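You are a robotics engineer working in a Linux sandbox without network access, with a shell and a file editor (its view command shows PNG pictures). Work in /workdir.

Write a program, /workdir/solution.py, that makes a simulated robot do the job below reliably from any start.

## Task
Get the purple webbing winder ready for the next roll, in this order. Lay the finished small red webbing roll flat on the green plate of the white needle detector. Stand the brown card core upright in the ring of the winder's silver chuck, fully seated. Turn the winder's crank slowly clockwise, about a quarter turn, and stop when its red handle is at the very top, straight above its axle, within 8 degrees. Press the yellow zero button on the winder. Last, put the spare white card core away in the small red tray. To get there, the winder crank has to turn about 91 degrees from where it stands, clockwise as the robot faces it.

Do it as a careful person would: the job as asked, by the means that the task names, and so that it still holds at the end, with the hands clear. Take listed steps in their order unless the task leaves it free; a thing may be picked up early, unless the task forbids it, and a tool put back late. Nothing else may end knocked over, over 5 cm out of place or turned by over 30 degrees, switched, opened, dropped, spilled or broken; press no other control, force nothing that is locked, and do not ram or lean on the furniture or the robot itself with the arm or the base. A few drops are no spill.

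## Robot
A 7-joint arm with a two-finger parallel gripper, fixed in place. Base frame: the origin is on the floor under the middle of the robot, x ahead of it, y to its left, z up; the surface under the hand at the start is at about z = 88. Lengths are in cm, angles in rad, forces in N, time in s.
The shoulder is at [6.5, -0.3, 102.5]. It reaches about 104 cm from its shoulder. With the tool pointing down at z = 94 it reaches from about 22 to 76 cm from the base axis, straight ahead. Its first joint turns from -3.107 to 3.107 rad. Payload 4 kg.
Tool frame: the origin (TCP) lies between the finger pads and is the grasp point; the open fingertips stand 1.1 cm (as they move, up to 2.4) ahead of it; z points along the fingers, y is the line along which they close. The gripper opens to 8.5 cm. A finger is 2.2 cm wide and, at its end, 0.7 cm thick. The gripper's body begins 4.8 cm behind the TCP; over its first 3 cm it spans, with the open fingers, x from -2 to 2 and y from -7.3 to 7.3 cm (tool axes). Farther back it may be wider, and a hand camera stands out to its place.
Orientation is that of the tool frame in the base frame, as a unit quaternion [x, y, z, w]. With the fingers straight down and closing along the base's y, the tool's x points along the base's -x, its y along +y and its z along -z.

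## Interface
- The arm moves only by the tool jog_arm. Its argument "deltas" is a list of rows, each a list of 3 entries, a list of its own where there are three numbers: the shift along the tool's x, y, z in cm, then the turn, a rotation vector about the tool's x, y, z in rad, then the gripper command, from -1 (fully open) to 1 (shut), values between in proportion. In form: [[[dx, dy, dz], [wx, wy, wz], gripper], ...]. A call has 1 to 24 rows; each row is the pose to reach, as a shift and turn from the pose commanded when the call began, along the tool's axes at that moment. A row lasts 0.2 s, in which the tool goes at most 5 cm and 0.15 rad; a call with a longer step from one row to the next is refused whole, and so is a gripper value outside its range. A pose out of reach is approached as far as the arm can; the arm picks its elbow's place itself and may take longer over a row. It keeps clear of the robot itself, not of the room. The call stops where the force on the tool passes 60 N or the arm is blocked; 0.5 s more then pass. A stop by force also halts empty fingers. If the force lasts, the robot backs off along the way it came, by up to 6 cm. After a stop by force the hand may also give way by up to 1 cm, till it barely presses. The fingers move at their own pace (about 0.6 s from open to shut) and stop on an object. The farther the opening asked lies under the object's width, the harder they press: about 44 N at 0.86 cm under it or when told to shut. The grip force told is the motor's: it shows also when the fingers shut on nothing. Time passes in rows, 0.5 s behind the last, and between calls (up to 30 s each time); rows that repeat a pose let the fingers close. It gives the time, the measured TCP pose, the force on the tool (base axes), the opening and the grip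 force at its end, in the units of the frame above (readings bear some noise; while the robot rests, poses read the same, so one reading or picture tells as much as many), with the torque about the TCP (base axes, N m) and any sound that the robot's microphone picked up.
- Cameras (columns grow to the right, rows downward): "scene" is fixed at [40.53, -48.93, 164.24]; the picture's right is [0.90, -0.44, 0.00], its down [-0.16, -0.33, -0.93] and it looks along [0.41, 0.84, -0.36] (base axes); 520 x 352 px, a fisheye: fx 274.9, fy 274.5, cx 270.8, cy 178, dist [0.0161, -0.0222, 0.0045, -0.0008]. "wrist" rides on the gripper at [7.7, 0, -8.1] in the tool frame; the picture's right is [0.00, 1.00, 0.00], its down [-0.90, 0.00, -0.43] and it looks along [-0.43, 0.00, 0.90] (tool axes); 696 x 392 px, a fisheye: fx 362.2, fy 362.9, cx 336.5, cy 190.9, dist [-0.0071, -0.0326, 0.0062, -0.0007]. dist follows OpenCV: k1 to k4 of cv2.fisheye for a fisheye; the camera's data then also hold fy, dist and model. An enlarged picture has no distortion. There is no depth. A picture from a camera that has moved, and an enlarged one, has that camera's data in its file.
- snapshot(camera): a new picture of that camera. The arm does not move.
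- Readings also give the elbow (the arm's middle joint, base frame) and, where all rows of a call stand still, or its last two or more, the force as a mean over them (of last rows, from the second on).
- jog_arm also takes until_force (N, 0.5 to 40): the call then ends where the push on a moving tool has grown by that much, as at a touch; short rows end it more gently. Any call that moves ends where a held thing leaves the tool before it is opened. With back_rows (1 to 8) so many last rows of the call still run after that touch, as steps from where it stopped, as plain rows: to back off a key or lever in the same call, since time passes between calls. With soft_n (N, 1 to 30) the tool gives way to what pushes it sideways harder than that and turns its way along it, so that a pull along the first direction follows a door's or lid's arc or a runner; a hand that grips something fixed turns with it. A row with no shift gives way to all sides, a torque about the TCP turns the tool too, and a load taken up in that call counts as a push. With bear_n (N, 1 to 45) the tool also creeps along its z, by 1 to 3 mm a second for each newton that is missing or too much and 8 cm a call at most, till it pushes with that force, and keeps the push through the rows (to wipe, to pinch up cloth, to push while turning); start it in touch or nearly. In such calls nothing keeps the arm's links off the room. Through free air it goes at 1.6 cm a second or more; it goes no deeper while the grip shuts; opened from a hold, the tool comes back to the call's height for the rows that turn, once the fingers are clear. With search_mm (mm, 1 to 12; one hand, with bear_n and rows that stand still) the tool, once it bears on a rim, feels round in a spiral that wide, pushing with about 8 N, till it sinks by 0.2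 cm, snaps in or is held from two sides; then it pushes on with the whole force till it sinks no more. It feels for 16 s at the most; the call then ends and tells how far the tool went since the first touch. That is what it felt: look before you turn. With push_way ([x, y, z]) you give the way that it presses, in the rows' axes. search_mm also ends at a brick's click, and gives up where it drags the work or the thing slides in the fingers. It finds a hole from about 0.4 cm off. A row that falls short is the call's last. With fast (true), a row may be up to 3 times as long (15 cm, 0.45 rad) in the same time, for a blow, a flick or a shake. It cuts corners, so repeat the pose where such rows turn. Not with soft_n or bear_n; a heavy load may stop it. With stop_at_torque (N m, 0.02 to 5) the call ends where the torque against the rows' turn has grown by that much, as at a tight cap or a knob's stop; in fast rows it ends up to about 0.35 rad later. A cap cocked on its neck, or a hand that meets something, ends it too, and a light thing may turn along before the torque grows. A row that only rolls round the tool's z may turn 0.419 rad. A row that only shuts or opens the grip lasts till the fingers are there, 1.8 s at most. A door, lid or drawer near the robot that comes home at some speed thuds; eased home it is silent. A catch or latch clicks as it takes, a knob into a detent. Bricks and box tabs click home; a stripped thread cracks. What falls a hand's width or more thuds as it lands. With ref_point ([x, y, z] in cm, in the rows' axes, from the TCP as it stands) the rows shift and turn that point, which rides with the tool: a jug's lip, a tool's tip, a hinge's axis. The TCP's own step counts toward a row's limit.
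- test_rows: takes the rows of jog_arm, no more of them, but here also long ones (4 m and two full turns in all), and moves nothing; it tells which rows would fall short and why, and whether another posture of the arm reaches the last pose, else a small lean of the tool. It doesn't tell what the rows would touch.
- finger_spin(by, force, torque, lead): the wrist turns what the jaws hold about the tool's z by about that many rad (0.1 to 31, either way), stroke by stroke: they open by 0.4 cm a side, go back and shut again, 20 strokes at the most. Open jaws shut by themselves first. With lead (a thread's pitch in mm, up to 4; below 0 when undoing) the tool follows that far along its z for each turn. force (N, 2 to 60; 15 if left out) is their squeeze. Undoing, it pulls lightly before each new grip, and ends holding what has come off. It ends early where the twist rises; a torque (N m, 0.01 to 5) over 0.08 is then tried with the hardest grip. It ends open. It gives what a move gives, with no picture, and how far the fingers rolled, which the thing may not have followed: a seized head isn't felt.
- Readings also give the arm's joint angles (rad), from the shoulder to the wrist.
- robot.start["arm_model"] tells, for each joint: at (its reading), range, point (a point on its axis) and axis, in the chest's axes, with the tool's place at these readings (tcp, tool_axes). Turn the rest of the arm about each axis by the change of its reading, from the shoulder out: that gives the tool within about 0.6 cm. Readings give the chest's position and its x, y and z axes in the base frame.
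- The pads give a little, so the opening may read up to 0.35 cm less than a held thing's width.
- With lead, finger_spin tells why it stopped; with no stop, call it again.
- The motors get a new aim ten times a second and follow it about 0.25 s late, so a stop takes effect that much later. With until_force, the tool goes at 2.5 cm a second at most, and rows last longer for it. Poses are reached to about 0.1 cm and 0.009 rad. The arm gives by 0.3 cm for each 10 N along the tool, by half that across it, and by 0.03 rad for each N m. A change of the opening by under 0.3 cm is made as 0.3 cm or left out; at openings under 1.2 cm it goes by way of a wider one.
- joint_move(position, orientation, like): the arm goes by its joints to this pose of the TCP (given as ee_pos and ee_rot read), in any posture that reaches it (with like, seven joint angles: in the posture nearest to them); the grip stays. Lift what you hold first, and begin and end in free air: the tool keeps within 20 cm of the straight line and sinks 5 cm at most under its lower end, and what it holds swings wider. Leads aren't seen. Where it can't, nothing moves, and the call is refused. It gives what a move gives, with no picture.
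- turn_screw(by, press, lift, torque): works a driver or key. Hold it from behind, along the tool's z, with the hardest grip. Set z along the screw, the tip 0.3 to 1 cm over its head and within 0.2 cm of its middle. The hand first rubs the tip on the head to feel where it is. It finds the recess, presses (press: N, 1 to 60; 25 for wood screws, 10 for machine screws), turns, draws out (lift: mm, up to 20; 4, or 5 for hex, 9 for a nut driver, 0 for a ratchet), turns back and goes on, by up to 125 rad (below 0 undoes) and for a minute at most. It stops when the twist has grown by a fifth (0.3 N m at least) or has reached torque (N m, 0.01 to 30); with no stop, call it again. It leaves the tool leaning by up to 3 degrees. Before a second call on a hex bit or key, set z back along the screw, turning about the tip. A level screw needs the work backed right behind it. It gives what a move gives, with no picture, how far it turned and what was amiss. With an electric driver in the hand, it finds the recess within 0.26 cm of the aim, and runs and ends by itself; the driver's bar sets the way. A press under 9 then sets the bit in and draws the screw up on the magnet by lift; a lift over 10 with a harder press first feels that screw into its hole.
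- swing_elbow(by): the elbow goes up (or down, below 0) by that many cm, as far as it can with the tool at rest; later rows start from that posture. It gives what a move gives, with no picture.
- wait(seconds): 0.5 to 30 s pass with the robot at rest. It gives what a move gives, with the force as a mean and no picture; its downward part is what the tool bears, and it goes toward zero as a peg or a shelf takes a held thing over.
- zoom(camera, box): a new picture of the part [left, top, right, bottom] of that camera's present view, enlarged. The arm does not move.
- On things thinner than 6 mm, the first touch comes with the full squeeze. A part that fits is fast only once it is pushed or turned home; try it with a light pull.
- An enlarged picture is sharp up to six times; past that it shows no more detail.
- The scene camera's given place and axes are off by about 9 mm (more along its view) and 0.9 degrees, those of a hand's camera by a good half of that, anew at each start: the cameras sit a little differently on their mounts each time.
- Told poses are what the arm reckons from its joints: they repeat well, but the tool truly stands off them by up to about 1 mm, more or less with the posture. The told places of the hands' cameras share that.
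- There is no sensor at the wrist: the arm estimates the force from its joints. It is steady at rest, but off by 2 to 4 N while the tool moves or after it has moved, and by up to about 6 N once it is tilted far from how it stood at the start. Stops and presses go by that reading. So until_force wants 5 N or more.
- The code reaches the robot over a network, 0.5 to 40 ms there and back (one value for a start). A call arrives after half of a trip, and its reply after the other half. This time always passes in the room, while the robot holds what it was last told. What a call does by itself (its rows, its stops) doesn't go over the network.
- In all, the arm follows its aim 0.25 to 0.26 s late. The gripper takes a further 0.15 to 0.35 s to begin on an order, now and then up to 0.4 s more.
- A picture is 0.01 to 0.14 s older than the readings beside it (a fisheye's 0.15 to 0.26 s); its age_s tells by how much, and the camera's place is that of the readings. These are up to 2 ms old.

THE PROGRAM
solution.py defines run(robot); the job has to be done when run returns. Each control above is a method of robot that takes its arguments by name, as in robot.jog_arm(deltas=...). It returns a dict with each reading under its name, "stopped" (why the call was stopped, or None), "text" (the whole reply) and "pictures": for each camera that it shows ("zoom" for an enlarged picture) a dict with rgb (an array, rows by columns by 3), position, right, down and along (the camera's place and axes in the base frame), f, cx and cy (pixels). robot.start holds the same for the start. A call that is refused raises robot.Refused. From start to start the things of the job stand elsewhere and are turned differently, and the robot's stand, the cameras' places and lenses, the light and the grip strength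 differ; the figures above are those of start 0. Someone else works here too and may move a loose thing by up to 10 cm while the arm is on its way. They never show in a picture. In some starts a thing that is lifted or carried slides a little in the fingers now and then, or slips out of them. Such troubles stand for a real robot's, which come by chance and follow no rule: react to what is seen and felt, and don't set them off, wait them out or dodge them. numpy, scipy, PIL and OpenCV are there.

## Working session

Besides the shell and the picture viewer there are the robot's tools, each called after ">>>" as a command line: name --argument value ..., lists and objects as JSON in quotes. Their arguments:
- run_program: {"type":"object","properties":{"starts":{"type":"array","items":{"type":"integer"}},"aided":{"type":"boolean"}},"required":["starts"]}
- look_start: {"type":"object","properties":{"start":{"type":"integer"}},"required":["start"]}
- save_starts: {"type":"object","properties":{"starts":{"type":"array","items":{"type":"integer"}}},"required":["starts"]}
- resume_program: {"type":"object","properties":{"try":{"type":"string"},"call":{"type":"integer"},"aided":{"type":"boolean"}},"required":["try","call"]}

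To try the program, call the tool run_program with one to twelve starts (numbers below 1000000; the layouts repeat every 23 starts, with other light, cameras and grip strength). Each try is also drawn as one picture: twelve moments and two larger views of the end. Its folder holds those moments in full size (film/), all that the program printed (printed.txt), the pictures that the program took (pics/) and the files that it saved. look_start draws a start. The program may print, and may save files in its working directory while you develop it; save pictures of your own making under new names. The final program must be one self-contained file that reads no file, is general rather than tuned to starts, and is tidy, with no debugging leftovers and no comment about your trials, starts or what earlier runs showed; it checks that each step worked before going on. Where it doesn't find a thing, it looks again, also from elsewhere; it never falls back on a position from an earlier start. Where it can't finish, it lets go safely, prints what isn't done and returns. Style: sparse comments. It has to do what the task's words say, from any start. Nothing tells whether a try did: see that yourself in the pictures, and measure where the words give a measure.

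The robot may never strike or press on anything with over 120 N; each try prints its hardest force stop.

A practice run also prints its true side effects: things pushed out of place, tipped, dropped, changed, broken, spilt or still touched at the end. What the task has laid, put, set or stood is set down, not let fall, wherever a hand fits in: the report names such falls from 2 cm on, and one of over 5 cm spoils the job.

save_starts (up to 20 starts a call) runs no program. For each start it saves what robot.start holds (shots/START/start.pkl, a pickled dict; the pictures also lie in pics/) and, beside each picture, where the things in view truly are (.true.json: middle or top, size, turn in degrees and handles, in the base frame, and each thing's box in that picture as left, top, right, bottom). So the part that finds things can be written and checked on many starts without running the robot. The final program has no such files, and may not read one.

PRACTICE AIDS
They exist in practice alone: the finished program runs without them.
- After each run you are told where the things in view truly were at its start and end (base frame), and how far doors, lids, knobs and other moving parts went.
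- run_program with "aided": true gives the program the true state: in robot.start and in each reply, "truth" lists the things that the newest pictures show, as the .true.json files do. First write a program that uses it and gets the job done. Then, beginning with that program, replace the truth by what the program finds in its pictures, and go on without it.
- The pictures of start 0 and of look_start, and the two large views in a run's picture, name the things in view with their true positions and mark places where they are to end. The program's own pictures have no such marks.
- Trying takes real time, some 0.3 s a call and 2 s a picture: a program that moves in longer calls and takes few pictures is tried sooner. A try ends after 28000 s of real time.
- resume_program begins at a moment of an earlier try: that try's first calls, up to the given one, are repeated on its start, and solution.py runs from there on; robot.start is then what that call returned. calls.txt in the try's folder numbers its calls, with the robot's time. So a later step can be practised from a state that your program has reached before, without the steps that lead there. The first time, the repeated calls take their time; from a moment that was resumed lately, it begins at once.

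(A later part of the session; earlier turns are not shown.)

View /workdir/start0/pics/000_scene.png

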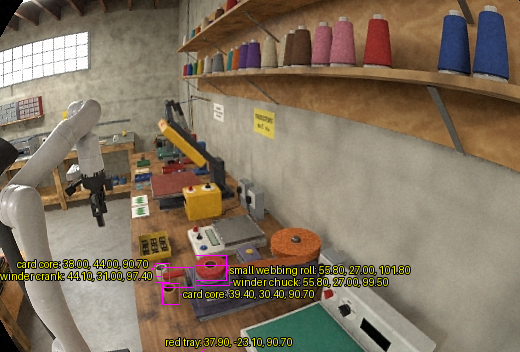

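```bash
cd /workdir && ls runs/012_start24 runs/012_start24/film; cat runs/012_start24/printed.txt; cut -c1-260 runs/012_start24/trace.txt | head -90; cat dev/layouts.py
```

```text
runs/012_start24:
calls.txt
film
film.png
log.pkl
pics
printed.txt
solution.py
states.pkl
trace.txt

runs/012_start24/film:
00_0s.png
01_14s.png
02_39s.png
03_53s.png
04_71s.png
05_84s.png
06_102s.png
07_116s.png
08_139s.png
09_159s.png
10_194s.png
11_211s.png
roll 0.03
core 0.00
[ 61.11  21.99 102.  ] [-0.02  0.    1.  ] -3.0
crank 1.6 2.6 89.0
button True [ 0.03 -0.   -0.41] [0.3, -2.2, 1.4]
tray 0.04
jog_arm 1 {} 1.2 [36.21, -10.19, 127.87] [0.0, 0.0, -0.1] 8.51 [0.384, 0.098, 0.862, 1.023, -0.086, 2.049, -2.704] ['mean force: [-0.04, 0.04, -0.07]'] 0 [('roll', [60.8, 22.0, 101.8], 0), ('core', [33.2, 39.5, 90.7], 0), ('core', [54.4, 40.8, 90.7], 0), ('tra
joint_move 0 {'position': [40.0, 10.0, 134.0], 'like': [0.4744921736491362, -0.10917367765130681, 0.0, 1.10839516034555, 0.2179513532938065, 1.6975442260368192, -0.397779404610836], 'orientation': [0.9702957262759965, 0.0, 0.24192189559966773, 0.0]} 8.6 [40.05
jog_arm 1 {} 9.3 [40.04, 10.02, 133.97] [-0.9, -4.8, -1.8] 8.51 [0.496, -0.108, 0.019, 1.108, 0.223, 1.696, -0.403] ['mean force: [-0.9, -4.85, -1.82]'] 0 [('roll', [60.8, 22.0, 101.8], 0), ('core', [33.2, 39.5, 90.7], 0), ('core', [54.4, 40.8, 90.7], 0), ('tr
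jog_arm 16 {} 13.3 [46.2, 26.81, 119.63] [0.9, -1.0, -1.7] 8.51 [0.431, 0.372, 0.077, 0.962, -0.347, 1.758, 1.367] [] 1 [('roll', [60.8, 22.0, 101.8], 0), ('core', [33.2, 39.5, 90.7], 0), ('core', [54.4, 40.8, 90.7], 0), ('tray', [43.8, -22.5, 90.7], 0)]
jog_arm 1 {} 14.1 [46.23, 26.78, 119.59] [0.7, -0.4, -2.4] 8.51 [0.429, 0.374, 0.077, 0.962, -0.347, 1.758, 1.367] ['mean force: [0.71, -0.49, -2.39]'] 1 [('roll', [60.8, 22.0, 101.8], 0), ('core', [33.2, 39.5, 90.7], 0), ('core', [54.4, 40.8, 90.7], 0), ('tra
jog_arm 17 {} 18.1 [49.84, 19.75, 119.87] [-1.8, -0.7, -2.6] 8.51 [0.072, -0.14, -0.461, 1.834, 0.358, 0.628, -0.552] [] 2 [('roll', [60.8, 22.0, 101.8], 0), ('core', [33.2, 39.5, 90.7], 0), ('core', [54.4, 40.8, 90.7], 0), ('tray', [43.8, -22.5, 90.7], 0)]
jog_arm 1 {} 18.9 [49.84, 19.74, 119.85] [-1.8, -0.7, -2.6] 8.51 [0.072, -0.14, -0.461, 1.834, 0.358, 0.628, -0.55] ['mean force: [-1.81, -0.68, -2.65]'] 2 [('roll', [60.8, 22.0, 101.8], 0), ('core', [33.2, 39.5, 90.7], 0), ('core', [54.4, 40.8, 90.7], 0), ('t
jog_arm 13 {} 22.1 [47.04, 25.6, 119.61] [-0.4, -1.8, -1.0] 8.51 [0.463, 0.471, -0.602, 0.88, 0.593, 1.892, -1.66] [] 3 [('roll', [60.8, 22.0, 101.8], 0), ('core', [33.2, 39.5, 90.7], 0), ('core', [54.4, 40.8, 90.7], 0), ('tray', [43.8, -22.5, 90.7], 0)]
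jog_arm 1 {} 22.8 [47.04, 25.62, 119.56] [-0.3, -1.8, -1.3] 8.51 [0.463, 0.471, -0.602, 0.881, 0.593, 1.89, -1.66] ['mean force: [-0.32, -1.85, -1.27]'] 3 [('roll', [60.8, 22.0, 101.8], 0), ('core', [33.2, 39.5, 90.7], 0), ('core', [54.4, 40.8, 90.7], 0), ('tr
jog_arm 16 {} 28.6 [53.83, -18.47, 121.67] [1.0, -1.8, -2.4] 8.51 [-0.649, -0.016, -0.274, 1.583, -0.002, 0.836, 0.005] [] 4 [('roll', [60.8, 22.0, 101.8], 0), ('core', [33.2, 39.5, 90.7], 0), ('core', [54.4, 40.8, 90.7], 0), ('tray', [43.8, -22.5, 90.7], 0)]
jog_arm 1 {} 29.3 [53.81, -18.51, 121.68] [0.9, -1.6, -2.3] 8.51 [-0.649, -0.016, -0.276, 1.583, 0.002, 0.838, 0.002] ['mean force: [0.91, -1.61, -2.36]'] 4 [('roll', [60.8, 22.0, 101.8], 0), ('core', [33.2, 39.5, 90.7], 0), ('core', [54.4, 40.8, 90.7], 0), ('
jog_arm 24 {} 39.4 [59.03, 25.37, 110.26] [-1.5, -0.7, 0.1] 5.83 [0.281, 0.791, -0.597, 0.571, 0.419, 1.848, -0.079] [] 5 [('roll', [60.8, 22.0, 101.8], 0), ('core', [33.2, 39.5, 90.7], 0), ('core', [54.4, 40.8, 90.7], 0), ('tray', [43.8, -22.5, 90.7], 0)]
jog_arm 1 {} 40.1 [59.04, 25.37, 110.25] [-1.5, -1.3, 0.2] 5.79 [0.279, 0.789, -0.597, 0.576, 0.419, 1.845, -0.079] ['mean force: [-1.42, -1.21, 0.08]'] 5 [('roll', [60.8, 22.0, 101.8], 0), ('core', [33.2, 39.5, 90.7], 0), ('core', [54.4, 40.8, 90.7], 0), ('tr
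jog_arm 1 {} 41.2 [59.09, 25.16, 108.19] [0.5, -1.5, -1.3] 5.79 [0.255, 0.775, -0.597, 0.677, 0.414, 1.766, -0.096] [] 6 [('roll', [60.8, 22.0, 101.8], 0), ('core', [33.2, 39.5, 90.7], 0), ('core', [54.4, 40.8, 90.7], 0), ('tray', [43.8, -22.5, 90.7], 0)]
jog_arm 12 {'until_force': 8} 44.1 [59.11, 25.28, 103.39] [0.2, -2.1, -0.4] 5.79 [0.222, 0.773, -0.593, 0.846, 0.401, 1.613, -0.136] [] 6 [('roll', [60.8, 22.0, 101.8], 0), ('core', [33.2, 39.5, 90.7], 0), ('core', [54.4, 40.8, 90.7], 0), ('tray', [43.8, -22.5
jog_arm 2 {} 46.1 [59.12, 25.25, 103.44] [0.0, -2.3, -1.0] 3.88 [0.22, 0.771, -0.593, 0.848, 0.401, 1.611, -0.136] ['mean force: [0.1, -2.59, -0.56]'] 6 [('roll', [60.7, 22.1, 101.9], 0), ('core', [33.2, 39.5, 90.7], 0), ('core', [54.4, 40.8, 90.7], 0), ('tray
jog_arm 8 {} 48.2 [57.75, 26.7, 107.09] [-0.1, -1.1, -2.0] 3.88 [0.262, 0.759, -0.62, 0.756, 0.415, 1.716, -0.145] [] 6 [('roll', [59.4, 23.6, 105.5], 0), ('core', [33.2, 39.5, 90.7], 0), ('core', [54.4, 40.8, 90.7], 0), ('tray', [43.8, -22.5, 90.7], 0)]
jog_arm 23 {} 53.5 [69.03, -19.79, 99.76] [-1.9, -1.6, -3.4] 3.88 [-0.408, 1.025, -0.578, 0.417, 0.497, 1.756, 0.712] [] 6 [('roll', [70.7, -22.8, 98.2], 0), ('core', [33.2, 39.5, 90.7], 0), ('core', [54.4, 40.8, 90.7], 0), ('tray', [43.8, -22.5, 90.7], 0)]
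jog_arm 1 {} 54.2 [69.06, -19.76, 99.68] [-1.6, -2.3, -3.6] 3.88 [-0.408, 1.026, -0.578, 0.417, 0.497, 1.756, 0.712] ['mean force: [-1.67, -2.22, -3.7]'] 6 [('roll', [70.7, -22.8, 98.1], 0), ('core', [33.2, 39.5, 90.7], 0), ('core', [54.4, 40.8, 90.7], 0), ('t
jog_arm 1 {} 55.0 [69.05, -19.77, 99.69] [-1.6, -2.3, -3.7] 3.88 [-0.408, 1.026, -0.579, 0.417, 0.497, 1.756, 0.712] [] 7 [('roll', [70.7, -22.8, 98.1], 0), ('core', [33.2, 39.5, 90.7], 0), ('core', [54.4, 40.8, 90.7], 0), ('tray', [43.8, -22.5, 90.7], 0)]
jog_arm 17 {'until_force': 7} 58.3 [69.09, -19.81, 97.16] [-0.5, -2.8, 0.7] 3.88 [-0.436, 1.018, -0.579, 0.532, 0.487, 1.66, 0.682] ["stopped in row 14: the force on the tool changed by as much as was asked; the commanded pose now lies on the row's line, as fa
jog_arm 2 {} 59.6 [69.09, -19.81, 97.17] [-0.8, -3.0, 0.4] 5.79 [-0.436, 1.018, -0.579, 0.532, 0.487, 1.66, 0.682] ['mean force: [-0.75, -3.01, 0.4]'] 7 [('roll', [70.8, -22.9, 95.5], 0), ('core', [33.2, 39.5, 90.7], 0), ('core', [54.4, 40.8, 90.7], 0), ('tray
jog_arm 3 {} 60.7 [69.01, -19.83, 101.05] [-1.4, -3.1, -2.5] 5.79 [-0.393, 1.03, -0.562, 0.356, 0.487, 1.801, 0.731] [] 7 [('roll', [70.8, -22.9, 95.5], 0), ('core', [33.2, 39.5, 90.7], 0), ('core', [54.4, 40.8, 90.7], 0), ('tray', [43.8, -22.5, 90.7], 0)]
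jog_arm 19 {} 65.1 [64.38, -20.57, 108.81] [-1.3, -2.0, -2.8] 5.79 [-0.681, 0.333, -0.461, 1.599, 0.333, 0.555, -0.264] ['mean force: [-0.89, -2.24, -2.62]'] 7 [('roll', [70.8, -22.9, 95.5], 0), ('core', [33.2, 39.5, 90.7], 0), ('core', [54.4, 40.8, 90.7], 0),
jog_arm 1 {} 65.8 [64.39, -20.58, 108.78] [-1.3, -1.9, -2.8] 5.79 [-0.681, 0.333, -0.461, 1.599, 0.333, 0.557, -0.264] ['mean force: [-1.31, -2.0, -2.76]'] 7 [('roll', [70.8, -22.9, 95.5], 0), ('core', [33.2, 39.5, 90.7], 0), ('core', [54.4, 40.8, 90.7], 0), (
jog_arm 22 {} 70.9 [56.61, 20.44, 116.17] [-0.7, -2.0, -1.2] 5.79 [-0.199, 0.267, -0.792, 1.389, 0.307, 1.056, -0.23] ['mean force: [-0.82, -1.78, -1.3]'] 8 [('roll', [70.8, -22.9, 95.5], 0), ('core', [33.2, 39.5, 90.7], 0), ('core', [54.4, 40.8, 90.7], 0), ('
jog_arm 1 {} 71.7 [56.62, 20.44, 116.15] [-0.7, -2.0, -1.2] 5.79 [-0.199, 0.267, -0.792, 1.389, 0.307, 1.056, -0.23] ['mean force: [-0.71, -2.02, -1.17]'] 8 [('roll', [70.8, -22.9, 95.5], 0), ('core', [33.2, 39.5, 90.7], 0), ('core', [54.4, 40.8, 90.7], 0), ('
jog_arm 19 {} 77.7 [35.31, 38.4, 99.98] [-1.1, -2.7, -1.6] 3.0 [0.41, 0.595, -0.874, 1.41, 0.457, 1.342, -0.251] [] 9 [('roll', [70.8, -22.9, 95.5], 0), ('core', [33.2, 39.5, 90.7], 0), ('core', [54.4, 40.8, 90.7], 0), ('tray', [43.8, -22.5, 90.7], 0)]
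jog_arm 1 {} 78.4 [35.29, 38.39, 100.03] [-1.2, -2.6, -1.9] 3.0 [0.408, 0.593, -0.876, 1.41, 0.457, 1.342, -0.251] ['mean force: [-1.2, -2.58, -1.95]'] 9 [('roll', [70.8, -22.9, 95.5], 0), ('core', [33.2, 39.5, 90.7], 0), ('core', [54.4, 40.8, 90.7], 0), ('tra
jog_arm 1 {} 79.7 [35.25, 38.46, 97.87] [0.3, -1.2, -1.8] 3.0 [0.422, 0.618, -0.857, 1.44, 0.471, 1.304, -0.267] [] 10 [('roll', [70.8, -22.9, 95.5], 0), ('core', [33.2, 39.5, 90.7], 0), ('core', [54.4, 40.8, 90.7], 0), ('tray', [43.8, -22.5, 90.7], 0)]
jog_arm 12 {'until_force': 8} 82.7 [35.32, 38.49, 93.27] [-1.4, -1.2, 0.0] 3.0 [0.417, 0.665, -0.845, 1.534, 0.524, 1.175, -0.312] [] 10 [('roll', [70.8, -22.9, 95.5], 0), ('core', [33.2, 39.5, 90.7], 0), ('core', [54.4, 40.8, 90.7], 0), ('tray', [43.8, -22.5,
jog_arm 2 {} 84.0 [35.32, 38.49, 93.27] [-1.4, -1.2, 0.0] 0.8 [0.417, 0.665, -0.845, 1.534, 0.524, 1.175, -0.312] ['mean force: [-1.43, -1.2, 0.04]'] 10 [('roll', [70.8, -22.9, 95.5], 0), ('core', [33.4, 39.6, 90.8], 0), ('core', [54.4, 40.8, 90.7], 0), ('tray
jog_arm 9 {} 86.3 [35.29, 38.43, 99.98] [-1.5, -1.1, -1.7] 0.76 [0.415, 0.597, -0.871, 1.403, 0.457, 1.349, -0.251] [] 10 [('roll', [70.8, -22.9, 95.5], 0), ('core', [33.4, 39.5, 97.5], 0), ('core', [54.4, 40.8, 90.7], 0), ('tray', [43.8, -22.5, 90.7], 0)]
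jog_arm 19 {} 90.8 [61.61, 19.9, 107.6] [0.6, -2.7, -1.2] 0.76 [0.145, 0.789, -0.635, 0.684, 0.445, 1.758, -0.274] [] 10 [('roll', [70.8, -22.9, 95.5], 0), ('core', [61.0, 22.0, 105.1], 0), ('core', [54.4, 40.8, 90.7], 0), ('tray', [43.8, -22.5, 90.7], 0)]
jog_arm 1 {} 91.5 [61.58, 19.96, 107.54] [0.9, -2.8, -1.7] 0.76 [0.147, 0.789, -0.637, 0.684, 0.447, 1.756, -0.274] ['mean force: [0.93, -2.75, -1.75]'] 10 [('roll', [70.8, -22.9, 95.5], 0), ('core', [61.0, 22.1, 105.0], 0), ('core', [54.4, 40.8, 90.7], 0), ('
jog_arm 1 {} 92.3 [61.59, 19.95, 107.53] [0.8, -2.9, -1.8] 0.76 [0.141, 0.791, -0.639, 0.684, 0.44, 1.756, -0.272] [] 11 [('roll', [70.8, -22.9, 95.5], 0), ('core', [61.0, 22.1, 105.0], 1), ('core', [54.4, 40.8, 90.7], 0), ('tray', [43.8, -22.5, 90.7], 0)]
jog_arm 17 {'until_force': 7} 95.8 [61.45, 19.85, 104.65] [1.0, -1.4, -0.1] 0.76 [0.101, 0.784, -0.674, 0.812, 0.461, 1.653, -0.309] ["stopped in row 15: the force on the tool changed by as much as was asked; the commanded pose now lies on the row's line, as f
jog_arm 2 {} 97.1 [61.46, 19.85, 104.64] [0.5, -1.2, -0.9] 2.96 [0.108, 0.791, -0.672, 0.796, 0.461, 1.669, -0.305] ['mean force: [0.6, -1.33, -0.65]'] 11 [('roll', [70.8, -22.9, 95.5], 0), ('core', [60.9, 21.9, 102.1], 0), ('core', [54.4, 40.8, 90.7], 0), ('t
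jog_arm 3 {} 98.3 [61.47, 19.82, 108.67] [0.0, -0.1, -1.9] 2.96 [0.152, 0.794, -0.654, 0.639, 0.463, 1.801, -0.269] [] 11 [('roll', [70.8, -22.9, 95.5], 0), ('core', [60.9, 21.9, 102.1], 0), ('core', [54.4, 40.8, 90.7], 0), ('tray', [43.8, -22.5, 90.7], 0)]
jog_arm 17 {} 102.5 [48.58, 15.62, 115.65] [0.9, -2.2, -1.9] 2.96 [-0.911, -0.105, -0.808, 1.859, -0.824, 0.953, 1.23] ['mean force: [0.59, -2.1, -1.79]'] 11 [('roll', [70.8, -22.9, 95.5], 0), ('core', [60.9, 21.9, 102.1], 0), ('core', [54.4, 40.8, 90.7], 0), 
jog_arm 1 {} 103.2 [48.59, 15.61, 115.65] [0.9, -2.2, -1.9] 2.96 [-0.911, -0.103, -0.808, 1.859, -0.824, 0.953, 1.23] ['mean force: [0.93, -2.17, -1.85]'] 11 [('roll', [70.8, -22.9, 95.5], 0), ('core', [60.9, 21.9, 102.1], 0), ('core', [54.4, 40.8, 90.7], 0), 
jog_arm 15 {} 108.5 [47.39, 27.19, 115.7] [-1.0, -2.4, -1.6] 2.96 [-1.63, -1.26, -0.773, 1.323, -0.976, 1.689, -0.38] ['mean force: [-1.43, -2.18, -1.53]'] 12 [('roll', [70.8, -22.9, 95.5], 0), ('core', [60.9, 21.9, 102.1], 0), ('core', [54.4, 40.8, 90.7], 0),
jog_arm 1 {} 109.2 [47.39, 27.17, 115.71] [-1.0, -2.5, -1.6] 2.96 [-1.63, -1.26, -0.773, 1.325, -0.976, 1.689, -0.379] ['mean force: [-1.05, -2.41, -1.59]'] 12 [('roll', [70.8, -22.9, 95.5], 0), ('core', [60.9, 21.9, 102.1], 0), ('core', [54.4, 40.8, 90.7], 0)
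jog_arm 24 {} 116.3 [45.93, 33.83, 102.79] [-1.8, -1.8, -0.5] 4.48 [-1.758, -1.339, -1.23, 0.817, -0.709, 1.963, -0.037] [] 13 [('roll', [70.8, -22.9, 95.5], 0), ('core', [60.9, 21.9, 102.1], 0), ('core', [54.4, 40.8, 90.7], 0), ('tray', [43.8, -22.5, 90.7], 0
jog_arm 6 {} 118.0 [48.07, 28.25, 97.29] [-1.1, -1.4, -2.5] 4.48 [-1.723, -1.428, -1.253, 1.112, -0.724, 1.745, 0.07] [] 13 [('roll', [70.8, -22.9, 95.5], 0), ('core', [60.9, 21.9, 102.1], 0), ('core', [54.4, 40.8, 90.7], 0), ('tray', [43.8, -22.5, 90.7], 0)]
jog_arm 2 {} 119.5 [48.06, 28.16, 97.32] [-0.8, -4.0, -2.2] 2.56 [-1.724, -1.424, -1.255, 1.115, -0.728, 1.745, 0.072] ['mean force: [-0.79, -2.95, -2.4]'] 13 [('roll', [70.8, -22.9, 95.5], 0), ('core', [60.9, 21.9, 102.1], 0), ('core', [54.4, 40.8, 90.7], 0),
jog_arm 24 {} 124.8 [48.07, 26.4, 101.8] [-0.3, -5.5, -9.5] 2.56 [-1.731, -1.004, -1.281, 1.567, -1.068, 1.566, 0.311] [] 13 [('roll', [70.8, -22.9, 95.5], 0), ('core', [60.9, 22.0, 102.1], 0), ('core', [54.4, 40.8, 90.7], 0), ('tray', [43.8, -22.5, 90.7], 0)]
jog_arm 24 {} 130.2 [48.07, 21.89, 103.68] [-1.5, 0.1, -18.3] 2.56 [-2.197, -0.665, -1.611, 1.979, -1.429, 1.693, 0.84] [] 13 [('roll', [70.8, -22.9, 95.5], 0), ('core', [60.9, 22.1, 102.1], 0), ('core', [54.4, 40.8, 90.7], 0), ('tray', [43.8, -22.5, 90.7], 0)
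jog_arm 2 {} 131.9 [48.07, 21.89, 103.7] [-1.2, -1.1, -1.4] 4.52 [-2.197, -0.665, -1.611, 1.979, -1.429, 1.693, 0.84] ['mean force: [-1.48, -1.23, -4.68]'] 13 [('roll', [70.8, -22.9, 95.5], 0), ('core', [60.9, 22.1, 102.1], 0), ('core', [54.4, 40.8, 90.7], 0),
jog_arm 6 {} 133.7 [46.02, 16.24, 109.14] [-0.6, -1.7, 0.0] 4.52 [-2.251, -0.49, -1.569, 1.913, -1.239, 1.717, 0.803] [] 13 [('roll', [70.8, -22.9, 95.5], 0), ('core', [60.9, 22.1, 102.1], 0), ('core', [54.4, 40.8, 90.7], 0), ('tray', [43.8, -22.5, 90.7], 0)]
jog_arm 24 {} 139.0 [48.58, 15.54, 115.75] [1.0, -2.3, -0.1] 4.52 [-1.587, -0.314, -1.175, 1.845, -1.08, 1.255, 1.452] [] 13 [('roll', [70.8, -22.9, 95.5], 0), ('core', [60.9, 22.1, 102.1], 0), ('core', [54.4, 40.8, 90.7], 0), ('tray', [43.8, -22.5, 90.7], 0)]
jog_arm 1 {} 139.7 [48.59, 15.56, 115.75] [1.0, -2.3, -0.1] 4.52 [-1.588, -0.314, -1.175, 1.845, -1.08, 1.257, 1.452] [] 13 [('roll', [70.8, -22.9, 95.5], 0), ('core', [60.9, 22.1, 102.1], 0), ('core', [54.4, 40.8, 90.7], 0), ('tray', [43.8, -22.5, 90.7], 0)]
jog_arm 1 {} 140.5 [48.59, 15.55, 115.75] [1.0, -2.3, -0.2] 4.52 [-1.588, -0.314, -1.175, 1.845, -1.08, 1.257, 1.452] ['mean force: [1.02, -2.29, -0.13]'] 13 [('roll', [70.8, -22.9, 95.5], 0), ('core', [60.9, 22.1, 102.1], 0), ('core', [54.4, 40.8, 90.7], 0), 
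jog_arm 15 {} 144.5 [47.5, 27.25, 115.65] [0.7, -4.2, -1.8] 4.52 [-1.62, -1.257, -0.791, 1.328, -0.962, 1.669, -0.391] [] 14 [('roll', [70.8, -22.9, 95.5], 0), ('core', [60.9, 22.1, 102.1], 0), ('core', [54.4, 40.8, 90.7], 0), ('tray', [43.8, -22.5, 90.7], 0)]
jog_arm 1 {} 145.2 [47.48, 27.22, 115.67] [0.7, -4.3, -1.8] 4.52 [-1.618, -1.257, -0.789, 1.33, -0.962, 1.669, -0.389] ['mean force: [0.62, -4.27, -1.79]'] 14 [('roll', [70.8, -22.9, 95.5], 0), ('core', [60.9, 22.1, 102.1], 0), ('core', [54.4, 40.8, 90.7], 0),
jog_arm 15 {} 149.0 [48.53, 15.61, 115.67] [-0.7, -1.4, -0.6] 4.52 [-1.648, -0.38, -1.155, 1.854, -1.141, 1.333, 1.497] ['mean force: [-0.43, -1.61, -0.67]'] 15 [('roll', [70.8, -22.9, 95.5], 0), ('core', [60.9, 22.1, 102.1], 0), ('core', [54.4, 40.8, 90.7], 0
jog_arm 1 {} 149.7 [48.53, 15.62, 115.66] [-0.7, -1.4, -0.6] 4.52 [-1.648, -0.382, -1.155, 1.854, -1.141, 1.333, 1.497] ['mean force: [-0.66, -1.4, -0.58]'] 15 [('roll', [70.8, -22.9, 95.5], 0), ('core', [60.9, 22.1, 102.1], 0), ('core', [54.4, 40.8, 90.7], 0)
jog_arm 15 {} 153.3 [47.43, 27.11, 115.73] [-0.6, -2.6, -2.5] 4.52 [-1.625, -1.25, -0.787, 1.325, -0.967, 1.681, -0.389] ['mean force: [-0.73, -2.49, -2.42]'] 16 [('roll', [70.8, -22.9, 95.5], 0), ('core', [60.9, 22.1, 102.1], 0), ('core', [54.4, 40.8, 90.7], 
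jog_arm 1 {} 154.1 [47.43, 27.1, 115.74] [-0.6, -2.5, -2.5] 4.52 [-1.625, -1.25, -0.787, 1.325, -0.967, 1.679, -0.387] ['mean force: [-0.6, -2.54, -2.47]'] 16 [('roll', [70.8, -22.9, 95.5], 0), ('core', [60.9, 22.1, 102.1], 0), ('core', [54.4, 40.8, 90.7], 0),
jog_arm 19 {} 158.7 [51.97, 13.52, 115.78] [-1.4, -2.6, 0.1] 4.52 [-2.494, -0.438, -1.822, 1.539, -1.171, 1.752, 1.866] [] 17 [('roll', [70.8, -22.9, 95.5], 0), ('core', [60.9, 22.1, 102.1], 0), ('core', [54.4, 40.8, 90.7], 0), ('tray', [43.8, -22.5, 90.7], 0)
jog_arm 1 {} 159.6 [51.96, 13.53, 115.79] [-0.9, -2.4, 0.9] 4.52 [-2.499, -0.442, -1.826, 1.534, -1.171, 1.758, 1.869] ['mean force: [-1.41, -2.57, 0.16]'] 17 [('roll', [70.8, -22.9, 95.5], 0), ('core', [60.9, 22.1, 102.1], 0), ('core', [54.4, 40.8, 90.7], 0),
jog_arm 15 {} 163.3 [46.02, 23.57, 115.71] [-0.1, -1.5, -2.2] 4.52 [-1.443, -1.126, -0.789, 1.719, -1.07, 1.405, 0.215] [] 18 [('roll', [70.8, -22.9, 95.5], 0), ('core', [60.9, 22.1, 102.1], 0), ('core', [54.4, 40.8, 90.7], 0), ('tray', [43.8, -22.5, 90.7], 0)
jog_arm 1 {} 164.1 [46.03, 23.55, 115.7] [0.0, -1.5, -2.2] 4.52 [-1.443, -1.126, -0.789, 1.719, -1.07, 1.405, 0.216] ['mean force: [-0.02, -1.48, -2.23]'] 18 [('roll', [70.8, -22.9, 95.5], 0), ('core', [60.9, 22.1, 102.1], 0), ('core', [54.4, 40.8, 90.7], 0), 
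jog_arm 15 {} 168.9 [75.81, 22.02, 110.55] [1.5, 0.0, -3.0] 0.0 [-2.562, -0.99, -1.588, 0.593, -1.375, 1.628, 0.36] [] 19 [('roll', [70.8, -22.9, 95.5], 0), ('core', [60.9, 22.1, 102.1], 0), ('core', [54.4, 40.8, 90.7], 0), ('tray', [43.8, -22.5, 90.7], 0)]
jog_arm 1 {} 169.6 [75.72, 22.14, 108.21] [0.9, -2.9, -1.2] 0.0 [-2.512, -1.014, -1.581, 0.698, -1.372, 1.585, 0.41] [] 19 [('roll', [70.8, -22.9, 95.5], 0), ('core', [60.9, 22.1, 102.1], 0), ('core', [54.4, 40.8, 90.7], 0), ('tray', [43.8, -22.5, 90.7], 0)]
jog_arm 11 {'until_force': 8} 172.7 [75.82, 22.11, 107.11] [0.3, -2.2, 1.4] 0.0 [-2.501, -1.026, -1.581, 0.728, -1.372, 1.567, 0.426] ['heard: click', "stopped in row 11: the force on the tool changed by as much as was asked; the commanded pose now lies on the
jog_arm 3 {} 173.8 [75.81, 22.09, 111.49] [-1.9, -1.5, -1.3] 0.0 [-2.59, -0.981, -1.599, 0.531, -1.374, 1.649, 0.323] [] 19 [('roll', [70.8, -22.9, 95.5], 0), ('core', [60.9, 22.1, 102.1], 0), ('core', [54.4, 40.8, 90.7], 0), ('tray', [43.8, -22.5, 90.7], 0)]
jog_arm 20 {} 179.6 [52.86, 42.42, 99.92] [-1.9, -1.9, 0.1] 3.0 [-2.131, -1.038, -1.843, 0.661, -1.028, 1.831, 0.436] [] 19 [('roll', [70.8, -22.9, 95.5], 0), ('core', [60.9, 22.1, 102.1], 0), ('core', [54.4, 40.8, 90.7], 0), ('tray', [43.8, -22.5, 90.7], 0)]
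jog_arm 1 {} 180.3 [52.85, 42.41, 99.83] [-2.2, -1.7, -0.5] 3.0 [-2.128, -1.038, -1.841, 0.668, -1.028, 1.827, 0.44] ['mean force: [-2.18, -1.74, -0.5]'] 19 [('roll', [70.8, -22.9, 95.5], 0), ('core', [60.9, 22.1, 102.1], 0), ('core', [54.4, 40.8, 90.7], 0), (
jog_arm 1 {} 181.8 [52.96, 42.53, 97.96] [-1.7, -1.4, -0.4] 3.0 [-2.11, -1.056, -1.843, 0.724, -1.035, 1.785, 0.468] [] 20 [('roll', [70.8, -22.9, 95.5], 0), ('core', [60.9, 22.1, 102.1], 0), ('core', [54.4, 40.8, 90.7], 0), ('tray', [43.8, -22.5, 90.7], 0)]
jog_arm 12 {'until_force': 8} 184.7 [53.0, 42.43, 93.28] [0.7, -0.6, 1.1] 3.0 [-2.068, -1.101, -1.843, 0.843, -1.049, 1.691, 0.525] [] 20 [('roll', [70.8, -22.9, 95.5], 0), ('core', [60.9, 22.1, 102.1], 0), ('core', [54.4, 40.8, 90.7], 0), ('tray', [43.8, -22.
jog_arm 2 {} 186.1 [53.0, 42.4, 93.24] [1.0, -1.0, 1.7] 0.97 [-2.077, -1.105, -1.847, 0.831, -1.049, 1.702, 0.52] ['mean force: [0.82, -0.92, 1.49]'] 20 [('roll', [70.8, -22.9, 95.5], 0), ('core', [60.9, 22.1, 102.1], 0), ('core', [54.5, 40.9, 90.8], 0), ('tra
jog_arm 9 {} 188.4 [52.93, 42.39, 99.99] [0.0, -3.5, -1.2] 0.97 [-2.131, -1.04, -1.836, 0.66, -1.033, 1.833, 0.438] [] 20 [('roll', [70.8, -22.9, 95.5], 0), ('core', [60.9, 22.1, 102.1], 0), ('core', [54.5, 40.9, 97.5], 1), ('tray', [43.8, -22.5, 90.7], 0)]
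jog_arm 24 {} 194.4 [53.44, -6.84, 113.04] [-1.4, 0.2, -0.6] 0.97 [-2.721, -0.675, -1.728, 1.054, -0.709, 1.874, 0.541] [] 20 [('roll', [70.8, -22.9, 95.5], 0), ('core', [60.9, 22.1, 102.1], 0), ('core', [53.1, -8.9, 110.5], 0), ('tray', [43.8, -22.5, 90.7], 0
jog_arm 13 {} 197.5 [45.02, -20.51, 101.03] [0.1, -2.3, -0.2] 0.97 [-2.882, -0.728, -1.682, 1.517, -0.714, 1.539, 0.67] [] 20 [('roll', [70.8, -22.9, 95.5], 0), ('core', [60.9, 22.1, 102.1], 0), ('core', [44.0, -22.3, 98.6], 0), ('tray', [43.8, -22.5, 90.7], 0
jog_arm 1 {} 198.2 [45.01, -20.51, 101.11] [-0.2, -2.1, -0.3] 0.97 [-2.882, -0.726, -1.682, 1.515, -0.714, 1.541, 0.67] ['mean force: [-0.17, -2.1, -0.23]'] 20 [('roll', [70.8, -22.9, 95.5], 0), ('core', [60.9, 22.1, 102.1], 0), ('core', [44.0, -22.3, 98.6], 0
jog_arm 1 {} 199.3 [44.87, -20.44, 101.1] [0.2, -1.3, 0.0] 0.97 [-2.88, -0.719, -1.681, 1.527, -0.717, 1.534, 0.675] [] 21 [('roll', [70.8, -22.9, 95.5], 0), ('core', [60.9, 22.1, 102.1], 0), ('core', [43.8, -22.3, 98.6], 0), ('tray', [43.8, -22.5, 90.7], 0)]
jog_arm 24 {'until_force': 7} 204.8 [44.97, -20.54, 93.64] [-1.5, -1.6, 1.2] 0.97 [-2.89, -0.805, -1.744, 1.676, -0.812, 1.368, 0.754] ["stopped in row 24: the force on the tool changed by as much as was asked; the commanded pose now lies on the row's line, as
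jog_arm 2 {} 206.1 [44.97, -20.54, 93.64] [-1.3, -1.4, 0.7] 3.04 [-2.89, -0.805, -1.744, 1.676, -0.812, 1.368, 0.754] ['mean force: [-1.32, -1.43, 0.72]'] 21 [('roll', [70.8, -22.9, 95.5], 0), ('core', [60.9, 22.1, 102.1], 0), ('core', [44.0, -22.4, 91.1], 0),
jog_arm 3 {} 207.2 [44.98, -20.55, 97.63] [-0.7, -0.8, -0.3] 3.04 [-2.878, -0.757, -1.702, 1.602, -0.757, 1.45, 0.712] [] 21 [('roll', [70.8, -22.9, 95.5], 0), ('core', [60.9, 22.1, 102.1], 0), ('core', [44.0, -22.4, 91.1], 0), ('tray', [43.8, -22.5, 90.7], 0)
jog_arm 12 {} 210.2 [39.76, -20.06, 107.22] [-0.4, -2.0, -1.1] 3.04 [-2.15, -0.468, -1.03, 2.016, -0.799, 1.023, 0.853] ['mean force: [-0.43, -2.12, -1.04]'] 21 [('roll', [70.8, -22.9, 95.5], 0), ('core', [60.9, 22.1, 102.1], 0), ('core', [44.0, -22.4, 91.1], 
jog_arm 1 {} 210.9 [39.77, -20.06, 107.23] [-0.4, -2.1, -1.1] 3.04 [-2.15, -0.468, -1.031, 2.016, -0.799, 1.025, 0.853] ['mean force: [-0.36, -2.06, -1.11]'] 21 [('roll', [70.8, -22.9, 95.5], 0), ('core', [60.9, 22.1, 102.1], 0), ('core', [44.0, -22.4, 91.1], 
import json,glob,pickle,re,numpy as np
L={}
for s in range(23):
    th=[]
    for f in glob.glob(f'/workdir/shots/{s}/pics/*.true.json'): th+=json.load(open(f))['things']
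    d={}
    for t in th:
        k=t['name']; p=t.get('centre',t.get('top'))
        if k=='card core':
            d.setdefault('cores',[]); 
            if p not in d['cores']: d['cores'].append(p)
        elif k=='red tray': d['tray']=(p,t['yaw'])
        elif k=='small webbing roll': d['chuck']=p
    L[s]=d
if __name__=='__main__':
    for s,d in L.items(): print(s,d)
```

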